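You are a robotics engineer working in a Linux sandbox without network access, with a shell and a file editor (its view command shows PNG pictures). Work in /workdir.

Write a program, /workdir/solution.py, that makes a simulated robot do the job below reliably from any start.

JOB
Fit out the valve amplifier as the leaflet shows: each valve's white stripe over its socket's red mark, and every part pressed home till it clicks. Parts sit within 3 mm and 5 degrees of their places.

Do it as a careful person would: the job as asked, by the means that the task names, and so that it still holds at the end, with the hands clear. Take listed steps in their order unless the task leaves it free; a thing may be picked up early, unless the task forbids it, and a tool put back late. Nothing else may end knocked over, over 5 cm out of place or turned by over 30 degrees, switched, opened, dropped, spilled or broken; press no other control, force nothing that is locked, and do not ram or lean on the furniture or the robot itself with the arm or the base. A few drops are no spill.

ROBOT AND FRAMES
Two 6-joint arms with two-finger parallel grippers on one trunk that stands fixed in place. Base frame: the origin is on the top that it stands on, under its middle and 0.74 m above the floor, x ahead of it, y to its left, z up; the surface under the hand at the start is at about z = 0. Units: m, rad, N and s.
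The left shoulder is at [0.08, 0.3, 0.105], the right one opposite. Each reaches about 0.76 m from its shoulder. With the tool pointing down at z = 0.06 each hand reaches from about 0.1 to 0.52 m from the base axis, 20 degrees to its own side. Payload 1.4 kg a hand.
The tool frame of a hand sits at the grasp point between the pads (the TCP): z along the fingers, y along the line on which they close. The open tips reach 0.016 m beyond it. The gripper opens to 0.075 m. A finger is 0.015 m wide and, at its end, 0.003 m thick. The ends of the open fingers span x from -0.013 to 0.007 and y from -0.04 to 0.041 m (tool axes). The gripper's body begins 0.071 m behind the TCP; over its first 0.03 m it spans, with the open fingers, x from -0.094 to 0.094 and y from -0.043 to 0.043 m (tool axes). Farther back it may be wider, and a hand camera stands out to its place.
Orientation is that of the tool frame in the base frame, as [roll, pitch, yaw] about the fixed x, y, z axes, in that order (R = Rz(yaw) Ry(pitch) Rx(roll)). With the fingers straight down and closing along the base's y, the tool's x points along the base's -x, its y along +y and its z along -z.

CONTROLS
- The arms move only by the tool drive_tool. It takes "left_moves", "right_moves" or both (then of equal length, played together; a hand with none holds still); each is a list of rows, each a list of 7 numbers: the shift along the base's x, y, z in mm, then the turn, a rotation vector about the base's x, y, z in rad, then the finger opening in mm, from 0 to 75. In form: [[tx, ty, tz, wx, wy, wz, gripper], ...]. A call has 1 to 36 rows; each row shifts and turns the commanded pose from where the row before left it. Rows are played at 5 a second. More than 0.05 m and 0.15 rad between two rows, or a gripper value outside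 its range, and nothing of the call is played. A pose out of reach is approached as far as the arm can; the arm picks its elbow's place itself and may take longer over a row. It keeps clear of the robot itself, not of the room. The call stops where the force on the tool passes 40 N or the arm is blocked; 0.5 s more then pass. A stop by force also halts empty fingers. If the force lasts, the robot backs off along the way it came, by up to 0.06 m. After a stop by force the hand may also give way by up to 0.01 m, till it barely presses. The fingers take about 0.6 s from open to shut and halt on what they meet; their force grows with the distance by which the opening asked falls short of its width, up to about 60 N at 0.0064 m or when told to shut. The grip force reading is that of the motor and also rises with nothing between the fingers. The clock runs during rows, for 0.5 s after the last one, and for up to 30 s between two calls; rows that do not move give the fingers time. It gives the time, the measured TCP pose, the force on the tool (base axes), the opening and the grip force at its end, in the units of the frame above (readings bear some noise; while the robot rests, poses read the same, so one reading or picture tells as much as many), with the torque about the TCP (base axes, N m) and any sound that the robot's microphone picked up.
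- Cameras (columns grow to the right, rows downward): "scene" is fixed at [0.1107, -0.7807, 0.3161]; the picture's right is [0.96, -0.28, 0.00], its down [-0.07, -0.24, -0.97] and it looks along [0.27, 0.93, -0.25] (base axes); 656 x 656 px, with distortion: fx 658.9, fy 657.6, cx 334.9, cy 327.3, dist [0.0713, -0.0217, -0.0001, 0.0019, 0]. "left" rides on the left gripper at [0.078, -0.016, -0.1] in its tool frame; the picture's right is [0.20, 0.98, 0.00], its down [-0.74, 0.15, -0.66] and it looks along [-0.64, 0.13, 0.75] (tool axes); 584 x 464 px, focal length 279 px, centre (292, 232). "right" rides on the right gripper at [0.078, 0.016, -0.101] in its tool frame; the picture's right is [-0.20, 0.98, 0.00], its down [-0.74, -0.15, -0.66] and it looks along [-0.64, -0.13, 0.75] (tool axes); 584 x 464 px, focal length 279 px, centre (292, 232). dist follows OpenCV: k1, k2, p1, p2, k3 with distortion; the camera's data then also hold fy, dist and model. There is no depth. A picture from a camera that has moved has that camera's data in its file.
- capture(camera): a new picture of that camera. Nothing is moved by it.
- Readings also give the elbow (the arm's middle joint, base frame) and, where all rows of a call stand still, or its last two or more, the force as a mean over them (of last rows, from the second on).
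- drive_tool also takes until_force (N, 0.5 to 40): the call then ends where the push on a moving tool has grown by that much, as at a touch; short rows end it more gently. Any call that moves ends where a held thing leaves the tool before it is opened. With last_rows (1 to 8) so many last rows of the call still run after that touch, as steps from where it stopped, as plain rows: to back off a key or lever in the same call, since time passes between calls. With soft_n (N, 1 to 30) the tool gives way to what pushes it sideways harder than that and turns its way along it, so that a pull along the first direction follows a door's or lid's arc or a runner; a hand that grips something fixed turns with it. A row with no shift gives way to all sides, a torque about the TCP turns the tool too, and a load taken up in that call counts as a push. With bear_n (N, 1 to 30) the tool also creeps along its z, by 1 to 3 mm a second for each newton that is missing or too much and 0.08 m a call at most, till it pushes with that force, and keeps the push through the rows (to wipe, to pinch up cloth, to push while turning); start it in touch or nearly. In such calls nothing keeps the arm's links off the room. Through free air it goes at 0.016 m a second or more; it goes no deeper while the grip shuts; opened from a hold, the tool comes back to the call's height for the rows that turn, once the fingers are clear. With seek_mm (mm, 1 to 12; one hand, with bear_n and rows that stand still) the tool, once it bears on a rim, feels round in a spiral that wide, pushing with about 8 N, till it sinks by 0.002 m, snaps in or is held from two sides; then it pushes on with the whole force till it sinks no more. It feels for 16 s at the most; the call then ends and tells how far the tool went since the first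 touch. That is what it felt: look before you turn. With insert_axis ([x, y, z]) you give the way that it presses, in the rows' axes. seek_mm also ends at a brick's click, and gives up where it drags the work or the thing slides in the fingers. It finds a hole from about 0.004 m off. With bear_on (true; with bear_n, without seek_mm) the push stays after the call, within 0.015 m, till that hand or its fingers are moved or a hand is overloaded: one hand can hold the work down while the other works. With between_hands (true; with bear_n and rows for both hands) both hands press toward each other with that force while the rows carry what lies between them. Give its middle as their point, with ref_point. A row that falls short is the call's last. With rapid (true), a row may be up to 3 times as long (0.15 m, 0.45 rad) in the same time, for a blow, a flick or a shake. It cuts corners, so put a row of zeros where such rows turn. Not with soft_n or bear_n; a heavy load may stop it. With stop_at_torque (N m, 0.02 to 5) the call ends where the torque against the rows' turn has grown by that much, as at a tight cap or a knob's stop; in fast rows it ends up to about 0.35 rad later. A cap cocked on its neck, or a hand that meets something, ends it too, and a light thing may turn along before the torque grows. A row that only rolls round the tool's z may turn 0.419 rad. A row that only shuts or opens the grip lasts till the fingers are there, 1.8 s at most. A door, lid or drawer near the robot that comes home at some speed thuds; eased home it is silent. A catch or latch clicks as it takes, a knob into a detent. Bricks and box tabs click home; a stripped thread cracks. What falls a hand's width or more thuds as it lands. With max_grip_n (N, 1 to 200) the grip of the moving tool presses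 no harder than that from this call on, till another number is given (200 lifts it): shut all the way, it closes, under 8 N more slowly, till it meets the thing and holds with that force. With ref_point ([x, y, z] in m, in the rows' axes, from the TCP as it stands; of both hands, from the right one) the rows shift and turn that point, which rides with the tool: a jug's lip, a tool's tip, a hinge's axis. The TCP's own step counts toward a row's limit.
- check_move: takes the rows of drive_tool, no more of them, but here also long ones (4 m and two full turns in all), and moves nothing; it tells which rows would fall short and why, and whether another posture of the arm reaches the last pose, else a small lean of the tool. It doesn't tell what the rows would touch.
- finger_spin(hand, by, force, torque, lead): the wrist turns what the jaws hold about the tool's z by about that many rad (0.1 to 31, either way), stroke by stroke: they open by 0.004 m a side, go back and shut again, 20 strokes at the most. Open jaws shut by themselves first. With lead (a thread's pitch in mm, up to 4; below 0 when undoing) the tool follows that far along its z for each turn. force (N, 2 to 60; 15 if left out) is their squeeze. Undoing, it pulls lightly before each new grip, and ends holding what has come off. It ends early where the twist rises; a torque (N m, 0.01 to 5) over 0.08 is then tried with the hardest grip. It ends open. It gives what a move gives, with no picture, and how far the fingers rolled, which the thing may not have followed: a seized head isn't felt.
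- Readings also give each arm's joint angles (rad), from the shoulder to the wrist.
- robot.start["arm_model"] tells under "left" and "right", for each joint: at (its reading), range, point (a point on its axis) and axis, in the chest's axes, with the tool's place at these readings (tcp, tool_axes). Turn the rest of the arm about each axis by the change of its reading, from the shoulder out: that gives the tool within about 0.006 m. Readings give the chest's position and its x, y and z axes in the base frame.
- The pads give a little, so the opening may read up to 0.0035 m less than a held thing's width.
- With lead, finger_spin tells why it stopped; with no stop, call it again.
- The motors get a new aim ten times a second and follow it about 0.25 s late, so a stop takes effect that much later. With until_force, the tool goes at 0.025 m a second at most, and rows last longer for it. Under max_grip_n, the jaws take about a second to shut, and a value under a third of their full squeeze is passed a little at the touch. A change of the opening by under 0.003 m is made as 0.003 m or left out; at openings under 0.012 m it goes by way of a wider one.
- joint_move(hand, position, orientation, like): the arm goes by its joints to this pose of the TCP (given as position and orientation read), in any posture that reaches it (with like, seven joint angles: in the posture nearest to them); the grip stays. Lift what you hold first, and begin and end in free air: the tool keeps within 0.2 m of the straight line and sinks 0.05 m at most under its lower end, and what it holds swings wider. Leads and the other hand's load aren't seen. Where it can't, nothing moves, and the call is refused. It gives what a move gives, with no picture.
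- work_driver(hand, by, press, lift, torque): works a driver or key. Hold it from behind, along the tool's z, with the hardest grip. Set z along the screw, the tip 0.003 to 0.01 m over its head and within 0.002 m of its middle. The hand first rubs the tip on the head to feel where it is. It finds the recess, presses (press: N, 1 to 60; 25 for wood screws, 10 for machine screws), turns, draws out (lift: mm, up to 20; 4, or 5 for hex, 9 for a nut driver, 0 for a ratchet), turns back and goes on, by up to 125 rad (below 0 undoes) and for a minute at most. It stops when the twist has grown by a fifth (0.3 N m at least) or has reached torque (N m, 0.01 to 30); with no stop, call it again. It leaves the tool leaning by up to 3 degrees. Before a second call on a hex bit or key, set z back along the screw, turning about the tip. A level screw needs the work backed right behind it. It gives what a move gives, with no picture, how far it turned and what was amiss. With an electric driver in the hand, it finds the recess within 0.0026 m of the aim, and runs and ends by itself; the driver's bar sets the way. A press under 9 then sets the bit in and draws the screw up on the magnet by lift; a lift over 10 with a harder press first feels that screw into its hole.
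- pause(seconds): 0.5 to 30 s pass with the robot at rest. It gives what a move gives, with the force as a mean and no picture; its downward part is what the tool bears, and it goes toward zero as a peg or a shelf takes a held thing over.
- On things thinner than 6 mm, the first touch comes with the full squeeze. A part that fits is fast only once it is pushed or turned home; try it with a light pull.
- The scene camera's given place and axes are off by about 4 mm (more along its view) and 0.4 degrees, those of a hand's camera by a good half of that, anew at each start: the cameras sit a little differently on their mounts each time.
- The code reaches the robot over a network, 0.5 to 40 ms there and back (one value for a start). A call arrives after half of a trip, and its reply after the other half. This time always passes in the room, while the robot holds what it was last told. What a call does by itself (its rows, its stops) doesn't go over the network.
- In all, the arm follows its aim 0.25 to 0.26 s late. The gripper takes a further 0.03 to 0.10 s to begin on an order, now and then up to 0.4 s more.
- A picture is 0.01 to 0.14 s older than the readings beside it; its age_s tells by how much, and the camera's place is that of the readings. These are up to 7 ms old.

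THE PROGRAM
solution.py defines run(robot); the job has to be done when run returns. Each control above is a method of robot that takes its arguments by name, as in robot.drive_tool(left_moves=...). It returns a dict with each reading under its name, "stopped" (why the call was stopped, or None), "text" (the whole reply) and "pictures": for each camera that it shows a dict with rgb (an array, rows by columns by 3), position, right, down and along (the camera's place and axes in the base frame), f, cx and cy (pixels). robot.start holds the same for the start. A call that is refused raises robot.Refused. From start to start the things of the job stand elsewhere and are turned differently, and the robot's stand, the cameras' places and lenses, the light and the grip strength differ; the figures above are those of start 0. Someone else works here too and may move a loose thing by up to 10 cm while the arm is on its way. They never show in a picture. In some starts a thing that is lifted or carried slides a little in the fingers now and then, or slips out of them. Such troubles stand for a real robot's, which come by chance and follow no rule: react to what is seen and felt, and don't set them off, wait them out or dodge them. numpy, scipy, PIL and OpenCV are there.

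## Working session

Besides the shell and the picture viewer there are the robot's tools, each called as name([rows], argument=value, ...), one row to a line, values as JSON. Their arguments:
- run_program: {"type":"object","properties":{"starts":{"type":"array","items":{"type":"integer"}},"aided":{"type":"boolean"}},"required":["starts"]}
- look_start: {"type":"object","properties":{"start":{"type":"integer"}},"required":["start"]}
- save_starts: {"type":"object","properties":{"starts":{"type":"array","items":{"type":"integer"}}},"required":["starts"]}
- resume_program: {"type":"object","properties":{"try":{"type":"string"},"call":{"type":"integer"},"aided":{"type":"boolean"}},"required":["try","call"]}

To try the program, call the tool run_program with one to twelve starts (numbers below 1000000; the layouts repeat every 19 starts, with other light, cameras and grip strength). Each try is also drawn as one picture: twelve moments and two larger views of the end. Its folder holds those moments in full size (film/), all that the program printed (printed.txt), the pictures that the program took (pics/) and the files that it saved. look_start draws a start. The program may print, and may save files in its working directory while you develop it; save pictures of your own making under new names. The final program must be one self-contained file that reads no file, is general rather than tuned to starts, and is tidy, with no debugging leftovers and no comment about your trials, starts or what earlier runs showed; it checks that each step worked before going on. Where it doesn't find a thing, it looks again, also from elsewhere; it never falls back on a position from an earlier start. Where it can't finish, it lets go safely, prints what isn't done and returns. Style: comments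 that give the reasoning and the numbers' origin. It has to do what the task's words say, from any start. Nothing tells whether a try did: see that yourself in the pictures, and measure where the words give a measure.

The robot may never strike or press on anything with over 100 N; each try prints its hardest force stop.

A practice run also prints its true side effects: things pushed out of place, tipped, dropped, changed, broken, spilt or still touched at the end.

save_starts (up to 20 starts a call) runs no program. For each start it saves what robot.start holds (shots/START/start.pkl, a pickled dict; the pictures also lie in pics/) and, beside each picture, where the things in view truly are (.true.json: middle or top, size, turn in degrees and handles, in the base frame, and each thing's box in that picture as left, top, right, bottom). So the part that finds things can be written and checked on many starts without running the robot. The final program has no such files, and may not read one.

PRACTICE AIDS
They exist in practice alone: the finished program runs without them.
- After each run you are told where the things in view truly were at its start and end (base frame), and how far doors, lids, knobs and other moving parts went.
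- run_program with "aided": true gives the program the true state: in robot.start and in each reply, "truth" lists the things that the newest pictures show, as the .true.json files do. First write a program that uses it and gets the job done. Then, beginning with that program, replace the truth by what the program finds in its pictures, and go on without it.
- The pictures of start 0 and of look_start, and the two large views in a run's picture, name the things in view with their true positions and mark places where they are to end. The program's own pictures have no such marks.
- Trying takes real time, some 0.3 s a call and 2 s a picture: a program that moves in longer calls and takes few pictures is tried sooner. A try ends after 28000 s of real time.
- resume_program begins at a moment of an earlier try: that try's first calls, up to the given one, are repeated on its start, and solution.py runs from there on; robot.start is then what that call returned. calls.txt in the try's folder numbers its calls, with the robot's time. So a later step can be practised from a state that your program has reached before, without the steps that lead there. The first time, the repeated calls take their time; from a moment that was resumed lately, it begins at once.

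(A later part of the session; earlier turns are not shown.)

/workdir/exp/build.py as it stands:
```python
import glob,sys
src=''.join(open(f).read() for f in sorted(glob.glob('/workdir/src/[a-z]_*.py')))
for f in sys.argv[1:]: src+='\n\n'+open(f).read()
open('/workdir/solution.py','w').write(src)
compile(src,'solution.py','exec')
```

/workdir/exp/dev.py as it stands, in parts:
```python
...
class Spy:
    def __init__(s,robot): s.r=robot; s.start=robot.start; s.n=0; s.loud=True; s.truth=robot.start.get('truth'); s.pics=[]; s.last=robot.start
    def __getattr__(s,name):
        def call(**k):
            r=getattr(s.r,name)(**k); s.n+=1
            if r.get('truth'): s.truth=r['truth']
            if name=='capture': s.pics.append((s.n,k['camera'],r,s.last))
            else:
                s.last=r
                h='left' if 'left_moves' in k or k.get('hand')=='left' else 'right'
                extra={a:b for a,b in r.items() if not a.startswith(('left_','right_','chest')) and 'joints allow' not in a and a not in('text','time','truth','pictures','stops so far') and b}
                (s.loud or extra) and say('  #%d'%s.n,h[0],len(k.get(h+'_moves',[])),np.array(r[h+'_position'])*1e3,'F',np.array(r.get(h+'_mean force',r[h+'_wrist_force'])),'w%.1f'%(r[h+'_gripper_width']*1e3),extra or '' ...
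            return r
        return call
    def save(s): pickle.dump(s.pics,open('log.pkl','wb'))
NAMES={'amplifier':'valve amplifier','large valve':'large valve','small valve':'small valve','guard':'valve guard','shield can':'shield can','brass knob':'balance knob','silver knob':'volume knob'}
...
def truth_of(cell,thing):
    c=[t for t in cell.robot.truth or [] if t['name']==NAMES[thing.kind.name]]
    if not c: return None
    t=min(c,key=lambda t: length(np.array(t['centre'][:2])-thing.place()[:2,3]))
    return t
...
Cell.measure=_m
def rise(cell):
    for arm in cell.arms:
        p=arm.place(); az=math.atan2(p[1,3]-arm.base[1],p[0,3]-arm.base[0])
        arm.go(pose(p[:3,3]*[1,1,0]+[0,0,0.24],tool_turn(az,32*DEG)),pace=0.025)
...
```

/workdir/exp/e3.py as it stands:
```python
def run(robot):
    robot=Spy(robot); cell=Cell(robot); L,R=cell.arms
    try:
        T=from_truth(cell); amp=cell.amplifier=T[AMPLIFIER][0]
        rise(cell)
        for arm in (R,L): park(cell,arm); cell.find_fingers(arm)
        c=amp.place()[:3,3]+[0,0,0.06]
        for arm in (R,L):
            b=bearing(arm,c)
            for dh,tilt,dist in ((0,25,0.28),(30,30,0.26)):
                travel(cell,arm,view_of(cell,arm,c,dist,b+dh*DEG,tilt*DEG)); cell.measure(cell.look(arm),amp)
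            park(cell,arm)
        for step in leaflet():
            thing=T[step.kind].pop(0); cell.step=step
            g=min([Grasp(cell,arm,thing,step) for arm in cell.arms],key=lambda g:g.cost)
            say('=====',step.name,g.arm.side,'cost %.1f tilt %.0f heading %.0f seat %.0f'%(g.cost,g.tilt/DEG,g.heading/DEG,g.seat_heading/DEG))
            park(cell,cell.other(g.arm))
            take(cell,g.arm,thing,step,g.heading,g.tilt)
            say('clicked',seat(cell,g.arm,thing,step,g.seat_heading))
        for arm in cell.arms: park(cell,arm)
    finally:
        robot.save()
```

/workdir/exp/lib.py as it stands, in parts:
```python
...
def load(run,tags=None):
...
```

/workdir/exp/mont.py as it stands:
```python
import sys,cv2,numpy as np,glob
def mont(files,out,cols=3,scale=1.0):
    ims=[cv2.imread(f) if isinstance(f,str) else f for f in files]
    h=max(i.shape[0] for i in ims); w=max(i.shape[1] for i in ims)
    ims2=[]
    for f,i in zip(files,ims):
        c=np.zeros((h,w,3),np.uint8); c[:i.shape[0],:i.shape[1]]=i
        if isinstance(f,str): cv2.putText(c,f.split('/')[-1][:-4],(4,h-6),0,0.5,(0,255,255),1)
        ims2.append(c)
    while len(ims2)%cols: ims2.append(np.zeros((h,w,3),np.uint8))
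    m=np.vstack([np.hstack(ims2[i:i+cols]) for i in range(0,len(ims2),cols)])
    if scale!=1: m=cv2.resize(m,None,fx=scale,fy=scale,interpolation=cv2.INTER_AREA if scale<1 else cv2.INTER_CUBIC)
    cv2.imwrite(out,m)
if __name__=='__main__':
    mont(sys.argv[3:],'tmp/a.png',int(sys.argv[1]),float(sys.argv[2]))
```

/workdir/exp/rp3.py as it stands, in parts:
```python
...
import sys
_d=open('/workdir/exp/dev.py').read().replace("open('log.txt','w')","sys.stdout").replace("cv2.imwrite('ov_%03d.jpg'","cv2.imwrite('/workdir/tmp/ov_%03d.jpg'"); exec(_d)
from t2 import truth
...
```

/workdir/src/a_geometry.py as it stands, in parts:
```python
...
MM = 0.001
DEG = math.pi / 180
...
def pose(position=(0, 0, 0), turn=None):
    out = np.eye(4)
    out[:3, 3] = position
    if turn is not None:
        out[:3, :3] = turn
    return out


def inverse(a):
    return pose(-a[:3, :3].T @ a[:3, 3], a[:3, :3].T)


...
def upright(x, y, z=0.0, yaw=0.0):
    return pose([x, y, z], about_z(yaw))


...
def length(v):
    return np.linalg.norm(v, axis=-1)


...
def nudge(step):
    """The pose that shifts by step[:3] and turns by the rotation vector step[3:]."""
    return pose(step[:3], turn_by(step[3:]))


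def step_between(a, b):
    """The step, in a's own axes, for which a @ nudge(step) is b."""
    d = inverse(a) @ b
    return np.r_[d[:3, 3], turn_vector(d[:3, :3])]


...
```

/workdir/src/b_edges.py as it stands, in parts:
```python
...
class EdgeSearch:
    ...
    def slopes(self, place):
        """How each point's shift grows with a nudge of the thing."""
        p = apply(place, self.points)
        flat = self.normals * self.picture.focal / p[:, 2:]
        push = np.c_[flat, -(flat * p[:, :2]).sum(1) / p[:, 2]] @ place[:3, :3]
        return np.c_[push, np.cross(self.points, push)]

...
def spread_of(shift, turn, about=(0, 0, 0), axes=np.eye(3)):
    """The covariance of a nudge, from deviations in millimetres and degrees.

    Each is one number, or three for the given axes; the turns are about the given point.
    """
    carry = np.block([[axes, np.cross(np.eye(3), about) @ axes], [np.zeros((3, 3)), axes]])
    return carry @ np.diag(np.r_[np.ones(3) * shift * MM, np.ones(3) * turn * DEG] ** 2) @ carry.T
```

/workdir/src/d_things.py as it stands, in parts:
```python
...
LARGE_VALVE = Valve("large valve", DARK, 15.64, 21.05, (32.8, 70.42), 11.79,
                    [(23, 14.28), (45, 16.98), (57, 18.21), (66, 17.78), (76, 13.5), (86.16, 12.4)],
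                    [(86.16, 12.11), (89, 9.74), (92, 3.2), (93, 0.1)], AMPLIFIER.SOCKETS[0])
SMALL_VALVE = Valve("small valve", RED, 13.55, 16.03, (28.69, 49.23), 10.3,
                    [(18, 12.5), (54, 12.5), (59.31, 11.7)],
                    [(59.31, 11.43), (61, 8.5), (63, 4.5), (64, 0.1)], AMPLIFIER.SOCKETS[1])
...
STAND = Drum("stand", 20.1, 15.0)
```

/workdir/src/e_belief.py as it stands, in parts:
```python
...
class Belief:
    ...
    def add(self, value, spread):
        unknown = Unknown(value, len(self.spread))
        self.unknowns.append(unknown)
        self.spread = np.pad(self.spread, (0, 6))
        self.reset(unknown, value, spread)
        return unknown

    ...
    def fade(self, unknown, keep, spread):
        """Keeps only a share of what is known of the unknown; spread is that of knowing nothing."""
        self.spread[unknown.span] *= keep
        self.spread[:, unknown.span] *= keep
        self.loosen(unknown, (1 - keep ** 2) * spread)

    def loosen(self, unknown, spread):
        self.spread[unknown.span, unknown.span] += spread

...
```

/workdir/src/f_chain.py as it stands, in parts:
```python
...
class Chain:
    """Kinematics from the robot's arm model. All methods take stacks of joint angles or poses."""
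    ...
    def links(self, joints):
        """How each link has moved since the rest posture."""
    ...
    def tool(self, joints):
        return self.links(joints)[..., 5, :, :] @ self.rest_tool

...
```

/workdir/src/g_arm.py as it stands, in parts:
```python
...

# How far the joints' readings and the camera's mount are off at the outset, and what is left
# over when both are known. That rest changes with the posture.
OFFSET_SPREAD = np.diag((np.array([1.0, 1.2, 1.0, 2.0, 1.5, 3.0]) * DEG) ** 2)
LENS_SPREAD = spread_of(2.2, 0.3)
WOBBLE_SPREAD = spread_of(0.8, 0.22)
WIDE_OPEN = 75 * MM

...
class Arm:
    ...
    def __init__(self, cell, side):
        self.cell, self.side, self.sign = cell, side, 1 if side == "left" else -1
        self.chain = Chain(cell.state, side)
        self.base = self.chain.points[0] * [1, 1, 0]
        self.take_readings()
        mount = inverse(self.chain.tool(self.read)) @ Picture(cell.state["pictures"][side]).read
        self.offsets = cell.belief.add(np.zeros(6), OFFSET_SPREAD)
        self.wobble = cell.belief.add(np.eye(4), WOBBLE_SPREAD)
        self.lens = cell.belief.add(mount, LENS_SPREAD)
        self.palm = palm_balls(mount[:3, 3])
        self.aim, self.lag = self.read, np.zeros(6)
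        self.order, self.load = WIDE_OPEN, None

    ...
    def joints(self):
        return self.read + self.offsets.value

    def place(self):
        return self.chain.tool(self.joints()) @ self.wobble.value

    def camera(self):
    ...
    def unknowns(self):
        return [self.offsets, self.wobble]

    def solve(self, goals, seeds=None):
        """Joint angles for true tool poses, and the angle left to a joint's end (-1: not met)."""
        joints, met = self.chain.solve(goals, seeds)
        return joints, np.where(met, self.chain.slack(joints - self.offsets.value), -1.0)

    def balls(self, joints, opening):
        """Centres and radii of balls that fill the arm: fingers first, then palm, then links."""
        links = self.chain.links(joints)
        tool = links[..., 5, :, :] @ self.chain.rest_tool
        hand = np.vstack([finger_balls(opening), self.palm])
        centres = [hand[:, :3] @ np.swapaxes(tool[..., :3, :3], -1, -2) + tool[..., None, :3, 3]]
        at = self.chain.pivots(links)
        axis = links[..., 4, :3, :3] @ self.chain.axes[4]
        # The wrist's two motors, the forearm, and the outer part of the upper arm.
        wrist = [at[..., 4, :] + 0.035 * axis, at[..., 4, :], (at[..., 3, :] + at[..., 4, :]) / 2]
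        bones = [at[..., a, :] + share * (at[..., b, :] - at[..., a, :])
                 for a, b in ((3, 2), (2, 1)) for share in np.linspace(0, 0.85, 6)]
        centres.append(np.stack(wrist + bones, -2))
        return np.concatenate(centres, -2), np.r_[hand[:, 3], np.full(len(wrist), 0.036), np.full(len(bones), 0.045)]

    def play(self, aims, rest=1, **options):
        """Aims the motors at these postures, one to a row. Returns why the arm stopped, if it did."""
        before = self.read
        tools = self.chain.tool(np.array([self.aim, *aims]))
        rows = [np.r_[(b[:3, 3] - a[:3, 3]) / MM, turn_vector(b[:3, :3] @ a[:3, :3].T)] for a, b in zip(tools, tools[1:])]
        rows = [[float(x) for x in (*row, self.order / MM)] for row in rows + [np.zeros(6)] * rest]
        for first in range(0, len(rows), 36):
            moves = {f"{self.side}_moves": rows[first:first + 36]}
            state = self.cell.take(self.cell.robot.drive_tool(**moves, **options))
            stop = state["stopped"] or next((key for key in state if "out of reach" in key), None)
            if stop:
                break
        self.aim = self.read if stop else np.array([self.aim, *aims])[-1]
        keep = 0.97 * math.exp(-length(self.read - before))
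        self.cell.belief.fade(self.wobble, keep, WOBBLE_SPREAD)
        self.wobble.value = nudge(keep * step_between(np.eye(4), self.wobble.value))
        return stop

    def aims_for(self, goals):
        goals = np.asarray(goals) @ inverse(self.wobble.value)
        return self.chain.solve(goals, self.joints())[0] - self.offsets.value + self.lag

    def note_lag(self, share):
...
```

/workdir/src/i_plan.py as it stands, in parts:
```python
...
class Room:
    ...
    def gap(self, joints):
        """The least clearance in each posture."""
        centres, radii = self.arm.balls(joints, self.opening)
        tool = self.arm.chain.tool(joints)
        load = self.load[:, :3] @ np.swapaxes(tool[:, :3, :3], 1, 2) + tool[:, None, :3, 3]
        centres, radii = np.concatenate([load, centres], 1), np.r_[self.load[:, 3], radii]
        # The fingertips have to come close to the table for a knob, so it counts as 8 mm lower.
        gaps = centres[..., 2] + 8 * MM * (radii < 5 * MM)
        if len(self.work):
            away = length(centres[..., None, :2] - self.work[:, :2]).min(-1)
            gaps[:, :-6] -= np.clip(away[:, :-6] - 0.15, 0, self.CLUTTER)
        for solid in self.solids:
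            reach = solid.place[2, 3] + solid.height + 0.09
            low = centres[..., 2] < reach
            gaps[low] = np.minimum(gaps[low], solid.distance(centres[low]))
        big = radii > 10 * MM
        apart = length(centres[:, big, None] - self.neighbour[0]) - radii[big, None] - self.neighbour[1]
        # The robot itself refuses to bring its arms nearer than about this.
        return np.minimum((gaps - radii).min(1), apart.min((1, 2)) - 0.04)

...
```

```bash
cd /workdir && cat > exp/rp4.py <<'EOF'
from lib import *
from scipy.optimize import least_squares
U6=np.array([1e3]*3+[57.3]*3); np.set_printoptions(precision=1,suppress=True,linewidth=220)
W=pickle.load(open('tmp/wide.pkl','rb'))
for (st,h),D in W.items():
    ch=Chain(pickle.load(open(f'shots/{st}/start.pkl','rb')),h)
    Q=np.array([d[3] for d in D]); P=np.array([d[4] for d in D]); B0=pose(ch.points[0]*[1,1,0])
    Ls=[np.linalg.inv(np.linalg.cholesky(np.linalg.inv(d[6]+np.diag([1e2]*3+[10]*3))+spread_of(0.7,np.array([0.2,0.2,0.5])))) for d in D]
    lk=ch.links(Q); tau=ch.slopes(lk)[...,2]   # lever of a load at the TCP
    for model in ('base','gain','back','sag','scale'):
        def res(x,raw=False):
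            q=Q+x[:6]*DEG; e=x[18:24]
            if model=='gain': q=q+e*DEG*(Q-ch.rest)
            if model=='back': q=q+e*DEG*np.clip((Q-P)/0.03,-1,1)
            if model=='sag': q=q+e*DEG*tau/0.3
            B=B0@nudge(np.r_[x[12:15]*MM,x[15:18]*DEG])@inverse(B0)
            C=B@ch.tool(q)@D[0][7]@nudge(np.r_[x[6:9]*MM,x[9:12]*DEG])
            sc=np.ones((4,4)); 
            if model=='scale': sc[:3,3]=1+e[0]/100
            E=np.array([step_between(d[5]*sc,inverse(c)@d[2]) for d,c in zip(D,C)])
            w=np.array([L@e for L,e in zip(Ls,E)])
            if raw: return E*U6,w
            return np.r_[w.ravel(),x[:6]/2,x[6:9]/2,x[9:12]/0.3,x[12:15]/5,x[15:18]/1,x[18:]/2]
        s=least_squares(res,np.zeros(24),loss='soft_l1'); E,w=res(s.x,True)
        print(st,h[0],model,'cost %.0f'%s.cost,s.x[:6],s.x[6:12],s.x[12:18],s.x[18:] if model!='base' else '',np.median(np.abs(E),0))
EOF
time python3 exp/rp4.py
```

```text
10 l base cost 42 [ 0.2  0.2 -0.1 -2.3  1.9 -2.8] [ 0.3  0.5 -1.   0.2 -0.1 -0. ] [-9.6 -5.6 -0.8 -0.2 -0.5 -0. ]  [0.8 0.3 0.5 0.3 0.3 0.3]
10 l gain cost 37 [ 0.2  0.5 -0.5 -2.1  1.9 -2.8] [ 0.4 -0.2 -0.   0.  -0.1 -0. ] [-11.   -5.2  -0.9  -0.2  -0.5  -0.1] [-0.3  0.1 -0.1 -0.3 -0.4  0.1] [0.6 0.4 0.4 0.3 0.3 0.3]
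10 l back cost 35 [ 0.1  0.3 -0.3 -2.3  1.9 -2.9] [ 0.1  0.4 -0.3  0.2 -0.1 -0. ] [-11.   -5.5  -0.8  -0.2  -0.4  -0. ] [-0.2 -0.  -0.  -0.1 -0.   0.1] [0.7 0.4 0.5 0.4 0.3 0.2]
10 l sag cost 37 [ 0.2 -0.6 -0.4 -2.   1.9 -2.8] [ 0.2 -0.4  0.   0.1 -0.  -0. ] [-9.3 -5.7 -0.7 -0.3 -0.5 -0. ] [-0.  -0.8 -0.1 -0.1 -1.1  0. ] [0.6 0.3 0.3 0.4 0.3 0.3]
10 l scale cost 42 [ 0.2  0.2 -0.1 -2.3  1.9 -2.8] [ 0.3  0.2 -0.4  0.1 -0.1 -0. ] [-9.5 -5.6 -1.  -0.2 -0.5 -0. ] [-0.3  0.   0.   0.   0.   0. ] [0.7 0.4 0.5 0.4 0.3 0.3]
10 r base cost 98 [-0.7  0.1  1.4 -0.6 -2.9  1.6] [-0.1  0.9 -4.2  0.6  0.   0.1] [ 5.2 -5.3 -0.6 -0.4 -1.  -0.2]  [0.7 1.  0.9 0.2 0.1 0.2]
10 r gain cost 89 [-0.5  0.1  1.2 -0.3 -2.8  1.7] [-0.1 -0.4 -2.7  0.3  0.1  0.1] [ 5.  -5.1 -0.4 -0.3 -1.  -0.1] [-0.2  0.  -0.2 -0.4 -0.7 -0. ] [0.8 0.9 0.7 0.1 0.2 0.2]
10 r back cost 87 [-0.5  0.3  1.1 -0.5 -2.9  1.9] [-0.3  0.2 -3.8  0.5 -0.   0. ] [ 5.7 -6.4 -0.4 -0.3 -1.  -0.1] [-0.1  0.   0.  -0.  -0.  -0.1] [0.7 1.  0.8 0.1 0.1 0.2]
10 r sag cost 91 [-0.7 -0.7  1.9 -0.6 -2.8  1.7] [ 0.1  0.2 -3.4  0.4  0.   0.1] [ 5.7 -4.4  0.  -0.3 -0.9 -0.2] [ 0.  -0.5  0.3 -0.5 -1.3  0. ] [0.8 0.7 0.6 0.2 0.1 0.2]
10 r scale cost 98 [-0.7  0.1  1.4 -0.6 -2.9  1.6] [-0.1  0.9 -4.2  0.6  0.   0.1] [ 5.2 -5.3 -0.6 -0.4 -1.  -0.2] [0. 0. 0. 0. 0. 0.] [0.7 1.  0.9 0.2 0.1 0.2]
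3 r base cost 88 [ 0.   0.3  0.2 -0.5  0.5  2.2] [ 3.   3.4 -4.3  0.1 -0.  -0.1] [ 0.6 -0.8 -3.7 -0.2 -0.8  0. ]  [0.7 1.1 1.  0.2 0.2 0.5]
3 r gain cost 73 [ 0.2  0.3  0.4 -0.5  0.5  2.3] [ 3.   0.8 -1.6 -0.3 -0.  -0.1] [ 0.3 -1.5 -0.8 -0.1 -0.9  0.1] [-0.3 -0.1 -0.3 -0.5 -1.  -0. ] [0.5 0.7 0.8 0.2 0.1 0.4]
3 r back cost 76 [ 0.2  0.1  0.4 -0.6  0.7  2.3] [ 2.7  3.5 -3.7 -0.  -0.1 -0.1] [-0.3 -1.2 -3.2 -0.1 -0.6  0. ] [-0.1  0.  -0.1  0.  -0.1  0. ] [0.4 1.  0.9 0.2 0.1 0.6]
3 r sag cost 79 [ 0.1 -0.5  0.6 -0.5  0.6  2.2] [ 3.7  2.5 -3.2 -0.  -0.1 -0.2] [ 1.4 -0.4 -2.6  0.  -0.8  0. ] [-0.  -0.5 -0.1  0.1 -1.3 -0. ] [0.6 1.  0.6 0.2 0.2 0.4]
3 r scale cost 87 [ 0.   0.3  0.3 -0.5  0.5  2.2] [ 2.7  3.2 -3.3  0.1  0.  -0.1] [ 0.7 -0.7 -4.3 -0.2 -0.8  0. ] [-0.6  0.   0.   0.   0.   0. ] [0.7 1.  0.8 0.2 0.2 0.5]
3 l base cost 41 [-0.3  0.1  0.7  1.1 -0.8 -5.6] [ 1.1  0.5 -4.1  0.1 -0.1 -0.1] [ 7.6 -4.  -1.   0.2 -0.5  0.1]  [0.4 0.4 0.8 0.2 0.2 0.3]
3 l gain cost 35 [-0.2  0.2  0.2  1.6 -0.9 -5.7] [ 1.   0.1 -3.  -0.1 -0.1 -0.1] [ 7.2 -3.5 -2.   0.2 -0.5  0. ] [-0.2  0.2  0.  -0.2 -0.5  0.2] [0.3 0.3 0.5 0.2 0.1 0.3]
3 l back cost 31 [-0.3  0.1  0.5  1.2 -0.9 -5.7] [ 1.1  0.9 -3.6  0.1 -0.1 -0.1] [ 6.2 -3.6 -1.6  0.2 -0.4  0.1] [-0.2  0.   0.  -0.  -0.  -0.1] [0.3 0.3 0.7 0.2 0.2 0.2]
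3 l sag cost 36 [-0.3 -0.8  0.9  1.2 -0.8 -5.6] [ 1.2 -0.1 -3.1  0.1 -0.1 -0.1] [ 8.3 -3.9 -0.9  0.2 -0.5  0.1] [ 0.  -0.7  0.1 -0.5 -1.2 -0. ] [0.4 0.4 0.5 0.2 0.2 0.3]
3 l scale cost 41 [-0.3  0.1  0.7  1.1 -0.8 -5.6] [ 1.1  0.4 -4.   0.1 -0.1 -0.1] [ 7.6 -4.  -1.1  0.2 -0.5  0.1] [-0.1  0.   0.   0.   0.   0. ] [0.4 0.4 0.8 0.2 0.2 0.3]
14 l base cost 18 [-0.3  0.8 -0.9 -2.4 -1.  -2.4] [-0.2  1.  -2.  -0.1  0.   0.1] [-10.6  -1.   -2.5   0.2  -1.1   0.1]  [0.2 0.3 0.7 0.3 0.1 0.2]
14 l gain cost 14 [-0.1  1.3 -1.  -2.4 -1.  -2.2] [-0.2  0.3 -1.2 -0.1  0.   0.1] [-10.1   0.1  -0.8   0.3  -1.2   0. ] [-0.1  0.8  0.7  0.6 -0.2  0.2] [0.2 0.3 0.3 0.2 0.1 0.2]
14 l back cost 15 [-0.   1.  -0.7 -2.8 -0.8 -2.2] [-0.1  0.2 -1.  -0.  -0.   0. ] [-11.6   0.8   0.1   0.2  -1.1   0. ] [-0.2  0.1  0.1  0.1 -0.  -0. ] [0.1 0.2 0.5 0.3 0.1 0.1]
14 l sag cost 16 [-0.2 -0.  -0.5 -2.6 -0.9 -2.3] [-0.2  1.5 -1.9 -0.   0.   0.1] [-10.5  -1.4  -2.2   0.1  -1.    0.1] [ 0.  -0.7 -0.   0.  -0.2 -0. ] [0.2 0.3 0.4 0.2 0.1 0.2]
14 l scale cost 17 [-0.3  0.8 -0.7 -2.6 -1.  -2.4] [-0.1  0.5 -0.9 -0.1  0.   0.1] [-10.5  -1.   -2.1   0.3  -1.1   0.1] [-0.6  0.   0.   0.   0.   0. ] [0.2 0.4 0.7 0.3 0.1 0.2]
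14 r base cost 59 [-0.1 -0.2  0.6 -1.8 -0.8 -1.3] [ 0.2  3.8  2.7  0.4 -0.  -0. ] [-3.9 -0.2 -0.8  0.1 -0.6 -0. ]  [0.9 0.7 0.8 0.2 0.2 0.3]
14 r gain cost 56 [ 0.  -0.1  0.2 -1.5 -0.8 -1.3] [ 0.3  2.3  3.9  0.2 -0.  -0.1] [-4.6 -0.9 -0.7  0.1 -0.5  0. ] [-0.2  0.  -0.  -0.3 -0.5 -0.1] [1.  0.8 1.  0.2 0.1 0.3]
14 r back cost 52 [ 0.1 -0.1  0.6 -1.9 -0.8 -1.1] [ 0.3  3.5  3.2  0.4 -0.1 -0.1] [-4.7 -1.  -0.3  0.1 -0.5  0. ] [-0.2  0.  -0.  -0.  -0.  -0.2] [0.6 0.8 0.8 0.2 0.1 0.3]
14 r sag cost 57 [-0.1 -0.6  1.1 -1.8 -0.8 -1.3] [ 0.2  2.8  3.2  0.3  0.  -0. ] [-3.6  0.   0.2  0.1 -0.6 -0. ] [-0.  -0.4  0.3 -0.6 -0.9 -0. ] [1.  0.8 1.  0.2 0.1 0.3]
14 r scale cost 59 [-0.1 -0.2  0.6 -1.8 -0.8 -1.3] [ 0.2  3.8  2.7  0.4 -0.  -0. ] [-3.9 -0.1 -0.9  0.1 -0.6 -0. ] [-0.1  0.   0.   0.   0.   0. ] [0.8 0.7 0.8 0.2 0.2 0.3]
real	0m13.920s
user	0m14.068s
sys	0m0.052s
```

```bash
cd /workdir && python3 - <<'EOF'
import re
p='src/g_arm.py'; s=open(p).read()
s=s.replace('''# How far the joints' readings and the camera's mount are off at the outset, and what is left
# over when both are known. That rest changes with the posture.
OFFSET_SPREAD = np.diag((np.array([1.0, 1.2, 1.0, 2.0, 1.5, 3.0]) * DEG) ** 2)
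LENS_SPREAD = spread_of(2.2, 0.3)
WOBBLE_SPREAD = spread_of(0.8, 0.22)
''','''# How far the arm's foot, the joints' readings and the camera's mount are off at the outset, and
# what is left over when these are known. That rest changes with the posture.
FOOT_SHIFT, FOOT_TURN = np.array([7.0, 7.0, 2.5]), np.array([0.5, 0.8, 0.4])
OFFSET_SPREAD = np.diag((np.array([0.6, 0.6, 1.0, 2.0, 1.7, 3.2]) * DEG) ** 2)
LENS_SPREAD = spread_of(2.2, 0.3)
WOBBLE_SPREAD = spread_of(0.8, 0.22)
# Half the backlash of each joint. Those that gravity loads always rest on one side of theirs.
BACKLASH = np.array([0.16, 0.02, 0.04, 0.02, 0.05, 0.12]) * DEG
''')
s=s.replace('''        self.offsets = cell.belief.add(np.zeros(6), OFFSET_SPREAD)
''','''        self.foot = cell.belief.add(np.eye(4), spread_of(FOOT_SHIFT, FOOT_TURN, self.base))
        self.offsets = cell.belief.add(np.zeros(6), OFFSET_SPREAD)
        self.backlash = cell.belief.add(np.zeros(6), np.diag(BACKLASH ** 2))
''')
s=s.replace('''        return self.read + self.offsets.value

    def place(self):
        return self.chain.tool(self.joints()) @ self.wobble.value
''','''        return self.read + self.offsets.value + self.backlash.value

    def tool(self, joints):
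        return self.foot.value @ self.chain.tool(joints) @ self.wobble.value

    def place(self):
        return self.tool(self.joints())
''')
s=s.replace("return [self.offsets, self.wobble]","return [self.foot, self.offsets, self.backlash, self.wobble]")
s=s.replace('''        joints, met = self.chain.solve(goals, seeds)
        return joints, np.where''','''        joints, met = self.chain.solve(inverse(self.foot.value) @ goals @ inverse(self.wobble.value), seeds)
        return joints, np.where''')
s=s.replace("links = self.chain.links(joints)\n        tool = links","links = self.foot.value @ self.chain.links(joints)\n        tool = links")
s=s.replace('''        keep = 0.97 * math.exp(-length(self.read - before))
        self.cell.belief.fade(self.wobble, keep, WOBBLE_SPREAD)
        self.wobble.value = nudge(keep * step_between(np.eye(4), self.wobble.value))
        return stop
''','''        self.forget(self.read - before)
        return stop

    def forget(self, move):
        """What the pictures told of the passing errors holds the less, the more the joints move."""
        keep = 0.97 * math.exp(-length(move))
        self.cell.belief.fade(self.wobble, keep, WOBBLE_SPREAD)
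        self.wobble.value = nudge(keep * step_between(np.eye(4), self.wobble.value))
        self.cell.belief.fade(self.backlash, 0.8 * np.exp(-np.abs(move) / BACKLASH), np.diag(BACKLASH ** 2) / 2)
        self.backlash.value = np.clip(self.backlash.value - move, -BACKLASH, BACKLASH)
''')
s=s.replace('''        goals = np.asarray(goals) @ inverse(self.wobble.value)
        return self.chain.solve(goals, self.joints())[0] - self.offsets.value + self.lag
''','''        return self.solve(np.asarray(goals), self.joints())[0] - self.offsets.value + self.lag
''')
open(p,'w').write(s)
p='src/e_belief.py'; s=open(p).read()
s=s.replace('''        self.spread[unknown.span] *= keep
        self.spread[:, unknown.span] *= keep
        self.loosen(unknown, (1 - keep ** 2) * spread)
''','''        keep = keep * np.ones(6)
        self.spread[unknown.span] *= keep[:, None]
        self.spread[:, unknown.span] *= keep
        self.loosen(unknown, (1 - np.outer(keep, keep)) * spread)
''')
open(p,'w').write(s)
p='src/i_plan.py'; s=open(p).read()
s=s.replace("tool = self.arm.chain.tool(joints)","tool = self.arm.tool(joints)")
open(p,'w').write(s)
p='exp/dev.py'; s=open(p).read()
s=s.replace("s.pics=[]; s.last=robot.start","s.pics=[]; s.calls=[]; s.last=robot.start")
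s=s.replace("            if r.get('truth'): s.truth=r['truth']\n","            if r.get('truth'): s.truth=r['truth']\n            s.calls.append((name,k,r))\n")
s=s.replace("def save(s): pickle.dump(s.pics,open('log.pkl','wb'))","def save(s): pickle.dump(s.pics,open('log.pkl','wb')); pickle.dump([(n,k,r) for n,k,r in s.calls if n!='capture'],open('moves.pkl','wb'))")
open(p,'w').write(s)
p='exp/e3.py'; s=open(p).read()
s=s.replace("        rise(cell)\n","""        for v in T[LARGE_VALVE]+T[SMALL_VALVE]: cell.add(STAND,upright(*v.place()[:2,3],0.004),spread_of(0.4,0.2))
        rise(cell)
""")
open(p,'w').write(s)
EOF
sed -i "s/c=\[t for t in cell.robot.truth or \[\] if t\['name'\]==NAMES\[thing.kind.name\]\]/c=[t for t in cell.robot.truth or [] if t['name']==NAMES.get(thing.kind.name)]/" exp/dev.py
python3 exp/build.py exp/dev.py exp/e3.py
```

```text
(no output)
```

run_program(starts=[10], aided=true)

```text
start 10: the program crashed; ended at 619 s after 333 calls; force stops 1, the hardest at 40 N; side effects: none; picture: runs/013_start10/film.png
truly, at the start (base frame, m): valve amplifier middle [0.325, 0.083, 0.048], turned -45.0 degrees; large valve middle [0.446, 0.391, 0.059], turned -81.0 degrees; large valve middle [0.376, 0.38, 0.059], turned -81.0 degrees; small valve middle [0.307, 0.369, 0.044], turned -81.0 degrees; shield can middle [0.325, -0.145, 0.047], turned -90.0 degrees; valve guard middle [0.48, -0.145, 0.062], turned -90.0 degrees; valve guard middle [0.4, -0.145, 0.062], turned -90.0 degrees; volume knob middle [0.245, -0.142, 0.014], turned -107.0 degrees; balance knob middle [0.233, 0.356, 0.014], turned -81.0 degrees; valve tray middle [0.342, 0.374, 0.01], turned -81.0 degrees; teal t-shirt middle [0.369, -0.432, 0.05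], its own corners (two of the hem, then the upper outer ends) [[0.326, -0.53, 0.006], [0.345, -0.498, 0.005], [0.409, -0.528, 0.035], [0.394, -0.528, 0.008]], the middle of its top edge [0.391, -0.373, 0.083], 12% lying open; washing basket middle [0.375, -0.428, 0.035], turned 180.0 degrees; guard tray middle [0.37, -0.145, 0.007], turned -90.0 degrees; amplifier leaflet middle [0.625, 0.13, 0.133], turned -90.0 degrees
truly, at the end (base frame, m): valve amplifier middle [0.325, 0.083, 0.048], turned -45.0 degrees; large valve middle [0.371, 0.033, 0.102], turned -45.0 degrees; large valve middle [0.274, 0.129, 0.102], turned -45.0 degrees; small valve middle [0.322, 0.08, 0.092], turned -45.0 degrees; shield can middle [0.322, 0.08, 0.089], turned -116.0 degrees; valve guard middle [0.37, 0.031, 0.105], turned -120.0 degrees; valve guard middle [0.274, 0.128, 0.104], turned -124.0 degrees; volume knob middle [0.245, -0.142, 0.014], turned -107.0 degrees; balance knob middle [0.233, 0.356, 0.014], turned -81.0 degrees; teal t-shirt middle [0.369, -0.432, 0.05], its own corners (two of the hem, then the upper outer ends) [[0.326, -0.53, 0.006], [0.345, -0.498, 0.005], [0.409, -0.528, 0.035], [0.394, -0.528, 0.008]], the middle of its top edge [0.391, -0.373, 0.083], 12% lying open; amplifier leaflet middle [0.625, 0.13, 0.133], turned -90.0 degrees; washing basket middle [0.375, -0.428, 0.035], turned 180.0 degrees; valve tray middle [0.342, 0.374, 0.01], turned -81.0 degrees; guard tray middle [0.37, -0.145, 0.007], turned -90.0 degrees
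Traceback (most recent call last):
  File "solution.py", line 1401, in run
    take(cell,g.arm,thing,step,g.heading,g.tilt)
    ~~~~^^^^^^^^^^^^^^^^^^^^^^^^^^^^^^^^^^^^^^^^
  File "solution.py", line 1233, in take
    travel(cell, arm, hold(above))
    ~~~~~~^^^^^^^^^^^^^^^^^^^^^^^^
  File "solution.py", line 1212, in travel
    raise Trouble(stop)
<run_path>.Trouble: stopped in row 4 (left hand): the held thing left the tool; the commanded pose is now the measured one
```

```bash
cd /workdir && grep -v "^  #" runs/013_start10/log.txt | cut -c1-190 | awk 'NR<=60'; grep -c . runs/013_start10/log.txt; grep -n "=====\|clicked\|heard\|stopped" runs/013_start10/log.txt | cut -c1-260
```

```text
  see #8 r amplifier 0.83 633  sur [ 6.2  9.   4.6  1.2 -2.1  1. ] [325.  83.   0.] y-45.1 l0.0  
  see #10 r amplifier 0.83 562  sur [-2.1 -0.4 -0.7 -0.1  0.  -0.1] [325.  83.   0.] y-45.0 l0.0  
  see #13 l amplifier 0.87 484  sur [-11.4  -4.5 -10.2  -3.2   2.4   1.6] [325.  83.   0.] y-45.2 l0.1  
  see #15 l amplifier 0.90 550  sur [-1.1  1.3  0.6 -0.3  0.2  0.1] [325.  83.   0.] y-45.1 l0.1  
===== first large valve left cost 0.0 tilt 35 heading -21 seat 60
  see #18 l large val 0.77 110  sur [ 3.9  3.3  2.9 -0.  -0.5  0.4] [376. 380.  19.] y-80.7 l0.0  | T [376. 380.   5. 112.] -81.0 0
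  see #21 l large val 0.80 137  sur [-2.  -0.   1.   0.2  0.1  0.2] [376. 380.  19.] y-80.7 l0.0  | T [376. 380.   5. 112.] -81.0 0
  see #25 l large val 0.77 134  sur [ 0.2 -0.2  0.7  0.6 -0.7  0.3] [372.2 378.   43.8] y-80.5 l0.8 rel [-108.2  245.2  -18.1] y-35.3 l0.8 | T [373. 379.  29. 137.] -81.0 1
  see #27 l amplifier 0.88 415  sur [-0.9  0.4 -0.2  0.   0.1  0. ] [325.  83.  -0.] y-45.1 l0.0  
  see #27 l large val 0.60 104  sur [ 0.1  0.9  0.1  1.1 -0.3  0.9] [275.7 129.4  99.1] y-44.6 l1.0 rel [ 0.4  1.8 37.1] y0.5 l1.0 | T [275. 129.  84. 192.] -45.0 1
  see #29 l amplifier 0.87 404  sur [ 0.5  1.1  0.7 -0.  -0.1  0.4] [325.  83.  -0.] y-45.1 l0.0  
  see #29 l large val 0.66 115  sur [-0.2 -0.6 -0.1 -0.6  0.1 -0.2] [272.  129.   81.5] y-45.3 l0.4 rel [-2.  -1.1 19.5] y-0.2 l0.4 | T [272. 129.  67. 175.] -46.0 2
  see #36 l amplifier 0.85 383  sur [-0.7 -0.8 -0.2 -0.1  0.2 -0.2] [325.  83.  -0.] y-45.1 l0.0  
  see #36 l large val 0.64 112  sur [-0.2 -0.2 -0.1 -0.3  0.2  0.2] [274.8 128.8  73.1] y-44.8 l0.1 rel [ 0.2  0.8 11.1] y0.3 l0.1 | T [275. 129.  58. 166.] -45.0 1
  see #43 l amplifier 0.83 356  sur [ 0.4  0.5  0.3 -0.  -0.1  0.1] [325.  83.  -0.] y-45.1 l0.0  
  see #43 l large val 0.74 108  sur [ 0.1  0.3 -0.2 -0.2  0.1 -0.1] [274.5 128.6  62.2] y-44.8 l0.6 rel [0.1 0.4 0.3] y0.3 l0.6 | T [274. 129.  48. 155.] -45.0 1
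clicked True
===== second large valve left cost 0.0 tilt 30 heading -41 seat 40
  see #47 l large val 0.82 129  sur [ 0.4 -2.5  1.2 -0.  -0.3  0.4] [445.8 390.9  19.1] y-80.8 l0.0  | T [445. 391.   5. 112.] -81.0 0
  see #50 l large val 0.80 136  sur [ 1.1  0.3 -0.1  0.1 -0.   0.3] [445.8 390.9  19.1] y-80.6 l0.1  | T [445. 391.   5. 112.] -81.0 0
  see #55 l large val 0.80 133  sur [-0.4 -0.  -0.   0.8 -0.1  0.5] [444.  390.9  43.9] y-80.1 l0.3 rel [-203.1  305.2  -17.9] y-34.8 l0.2 | T [444. 391.  29. 136.] -81.0 1
  see #57 l amplifier 0.87 245  sur [-0.3  0.1  0.7  0.1  0.1  0.1] [325.  83.  -0.] y-45.3 l0.0  
  see #57 l large val 0.70 116  sur [ 0.4  0.1 -0.2 -0.1 -0.1 -1. ] [369.6  35.3  97.6] y-46.3 l0.3 rel [-2.7  2.1 35.6] y-1.1 l0.3 | T [369.  35.  83. 191.] -46.0 1
  see #59 l amplifier 0.87 249  sur [ 0.7  0.8  0.3  0.1 -0.2  0.1] [325.  83.  -0.] y-45.2 l0.0  
  see #59 l large val 0.73 122  sur [-0.1 -0.   0.1  0.  -0.   0. ] [369.7  35.1  83.6] y-45.3 l0.1 rel [-2.5  2.  21.7] y-0.1 l0.1 | T [370.  35.  69. 177.] -45.0 1
  see #65 l amplifier 0.82 228  sur [-0.5  0.1 -0.1 -0.   0.1  0.1] [325.  83.  -0.] y-45.2 l0.0  
  see #65 l large val 0.77 125  sur [-0.1  0.  -0.1 -0.1  0.2  0.4] [370.6  32.   72.8] y-45.0 l0.2 rel [ 0.3  0.4 10.8] y0.2 l0.2 | T [371.  32.  58. 166.] -45.0 1
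  see #72 l amplifier 0.81 237  sur [ 0.6  0.2  0.3  0.1 -0.1  0.1] [325.  83.  -0.] y-45.2 l0.0  
  see #72 l large val 0.83 121  sur [ 0.2  0.2  0.  -0.1  0.  -0.1] [370.5  31.9  62. ] y-45.1 l0.3 rel [0.3 0.3 0. ] y0.1 l0.3 | T [370.  32.  48. 155.] -45.0 0
clicked True
===== small valve left cost 0.6 tilt 25 heading -71 seat 10
  see #76 l small val 0.63 70  sur [ 0.3 -1.4  0.5  0.2 -0.4  0.1] [306.8 369.   19. ] y-81.0 l0.1  | T [307. 369.   5.  83.] -81.0 0
  see #79 l small val 0.62 69  sur [ 1.2  0.2  0.4  0.1 -0.5 -0. ] [306.9 368.9  19. ] y-81.0 l0.1  | T [307. 369.   5.  83.] -81.0 0
  see #83 l small val 0.52 58  sur [-0.1 -0.1  0.8  0.5 -1.2  1.9] [306.5 368.7  46.6] y-79.7 l1.3 rel [-215.9  192.1  -15.2] y-34.5 l1.3 | T [308. 369.  33. 111.] -81.0 0
  see #85 l amplifier 0.86 180  sur [-0.4 -0.8 -0.7 -0.2  0.  -0.2] [325.   83.   -0.1] y-45.2 l0.0  
  see #85 l small val 0.82 58  sur [-0.4 -0.1  0.4  0.2 -0.2  0.4] [324.1  81.6  99.3] y-45.0 l0.9 rel [ 0.4  2.4 37.3] y0.2 l0.9 | T [324.  81.  84. 162.] -46.0 1
  see #87 l amplifier 0.83 157  sur [ 0.4  0.2  0.2  0.2 -0.  -0.1] [325.   83.   -0.1] y-45.3 l0.0  
  see #87 l small val 0.78 49  sur [-0.2 -0.1  0.2 -0.2 -0.2  0.8] [322.8  81.3  83.4] y-44.5 l0.4 rel [-0.3  1.2 21.5] y0.7 l0.4 | T [323.  81.  68. 147.] -46.0 1
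  see #91 l amplifier 0.82 143  sur [-0.1  0.2 -0.1  0.2 -0.   0.1] [325.   83.   -0.1] y-45.3 l0.0  
  see #91 l small val 0.83 48  sur [-0.1 -0.   0.  -0.   0.1  0.9] [322.6  80.4  74.9] y-44.3 l0.2 rel [ 0.1  0.5 13. ] y0.9 l0.2 | T [323.  80.  59. 138.] -47.0 2
  see #93 l amplifier 0.82 152  sur [ 0.4 -0.2  0.  -0.1 -0.1  0.2] [325.   83.   -0.1] y-45.3 l0.0  
  see #93 l small val 0.83 45  sur [-0.1  0.   0.1  0.  -0.1  0.7] [321.9  81.   80.6] y-44.2 l0.1 rel [-0.7  0.4 18.7] y1.0 l0.2 | T [323.  80.  65. 144.] -47.0 2
  see #97 l amplifier 0.82 143  sur [ 0.1  0.  -0.2  0.3 -0.  -0.2] [325.   83.   -0.1] y-45.3 l0.0  
  see #97 l small val 0.87 41  sur [-0.2  0.   0.1  0.   0.1  0.6] [322.4  80.6  75. ] y-44.5 l0.2 rel [-0.1  0.4 13.1] y0.8 l0.2 | T [323.  80.  59. 138.] -48.0 1
  see #99 l amplifier 0.81 151  sur [ 0.  -1.1 -0.  -0.2  0.   0.1] [325.   83.   -0.1] y-45.3 l0.0  
  see #99 l small val 0.80 43  sur [-0.3  0.   0.3 -0.  -0.3  0.2] [323.2  80.7  82.7] y-45.0 l0.5 rel [ 0.4  1.1 20.8] y0.3 l0.5 | T [324.  80.  67. 146.] -48.0 1
  see #104 l amplifier 0.82 142  sur [-0.1 -0.1 -0.1  0.1 -0.  -0.2] [325.   83.   -0.1] y-45.3 l0.0  
  see #104 l small val 0.87 41  sur [-0.1 -0.   0.1  0.  -0.   0.5] [322.4  80.6  75.4] y-44.6 l0.1 rel [-0.2  0.5 13.4] y0.7 l0.1 | T [323.  80.  59. 139.] -48.0 2
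  see #106 l amplifier 0.82 152  sur [ 0.4 -0.4  0.3 -0.1 -0.1  0.1] [325.   83.   -0.1] y-45.3 l0.0  
  see #106 l small val 0.82 43  sur [-0.2 -0.   0.2  0.  -0.2  0.3] [321.8  80.9  80.8] y-44.7 l0.1 rel [-0.7  0.2 18.9] y0.5 l0.1 | T [323.  80.  65. 144.] -49.0 2
  see #112 l amplifier 0.83 142  sur [-0.  -0.4 -0.2  0.4  0.  -0.3] [325.   83.   -0.1] y-45.3 l0.0  
  see #112 l small val 0.93 34  sur [-0.3 -0.   0.2  0.1 -0.1  0.1] [322.2  80.7  76.4] y-45.0 l0.5 rel [-0.3  0.4 14.5] y0.3 l0.5 | T [323.  80.  60. 139.] -49.0 2
  see #114 l amplifier 0.81 146  sur [ 0.3 -1.1 -0.1 -0.1 -0.   0. ] [325.   83.   -0.1] y-45.3 l0.0  
  see #114 l small val 0.92 34  sur [-0.2 -0.   0.2  0.  -0.1  0.1] [320.2  82.8  79.6] y-45.0 l0.4 rel [-3.2  0.5 17.7] y0.3 l0.4 | T [321.  82.  63. 143.] -49.0 2
  see #119 l amplifier 0.81 138  sur [-0.4 -0.1 -0.4  0.1  0.   0.1] [325.   83.   -0.1] y-45.3 l0.0  
  see #119 l small val 0.88 34  sur [-0.2 -0.   0.2  0.1 -0.2  0.1] [324.4  78.7  77.8] y-45.3 l0.8 rel [ 2.6  0.5 15.9] y-0.0 l0.8 | T [325.  78.  62. 141.] -50.0 1
  see #121 l amplifier 0.81 150  sur [ 0.5 -0.3  0.2 -0.1 -0.  -0.1] [325.   83.   -0.1] y-45.3 l0.0  
  see #121 l small val 0.84 35  sur [-0.1 -0.   0.2  0.1 -0.2  0.1] [322.4  80.5  81.5] y-45.2 l0.2 rel [-0.1  0.4 19.6] y0.1 l0.2 | T [323.  79.  65. 144.] -50.0 2
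  see #125 l amplifier 0.81 143  sur [-0.1  0.7 -0.1  0.1 -0.  -0. ] [325.   83.   -0.1] y-45.3 l0.0  
  see #125 l small val 0.91 35  sur [-0.2 -0.   0.2 -0.  -0.   0.1] [322.2  80.9  76.7] y-45.0 l0.4 rel [-0.5  0.5 14.8] y0.3 l0.4 | T [323.  80.  60. 139.] -50.0 2
403
15:===== first large valve left cost 0.0 tilt 35 heading -21 seat 60
42:  #40 l 5 [277.5 139.3 110.7] F [-0.4 -0.2 20.1] w35.4 {'heard': 'snap'}
49:clicked True
50:===== second large valve left cost 0.0 tilt 30 heading -41 seat 40
77:  #69 l 5 [372.   42.  111.1] F [-0.7  0.1 21.1] w35.0 {'heard': 'snap'}
84:clicked True
85:===== small valve left cost 0.6 tilt 25 heading -71 seat 10
180:clicked False
181:===== shield can left cost 0.9 tilt 40 heading -30 seat 350
217:  #182 l 5 [319.9  91.1 105.9] F [-0.7  1.  21.8] w35.7 {'heard': 'snap'}
224:clicked True
225:===== first guard left cost 0.5 tilt 45 heading -40 seat 330
283:  #237 l 5 [273.5 135.1 144.6] F [-0.7  0.7 22.1] w49.0 {'heard': 'snap'}
290:clicked True
291:===== second guard left cost 0.6 tilt 50 heading -70 seat 330
394:  #327 l 5 [371.1  41.8 155.5] F [-0.7  2.5 31.2] w48.6 {'stopped': 'stopped in row 5 (left hand): the force on the tool passed its limit at 40 N (the readings are from after the stop); the commanded pose is now the measured one', 'stopped in row 5 (left h
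401:clicked False
402:===== balance knob left cost 1.4 tilt 0 heading -61 seat 260
403:  #333 l 15 [370.5 130.7 134. ] F [ 2.6 -1.3  0.4] w46.9 {'stopped': 'stopped in row 4 (left hand): the held thing left the tool; the commanded pose is now the measured one', 'stopped in row 4 (left hand)': 'the held thing left the tool; the commanded pose
```

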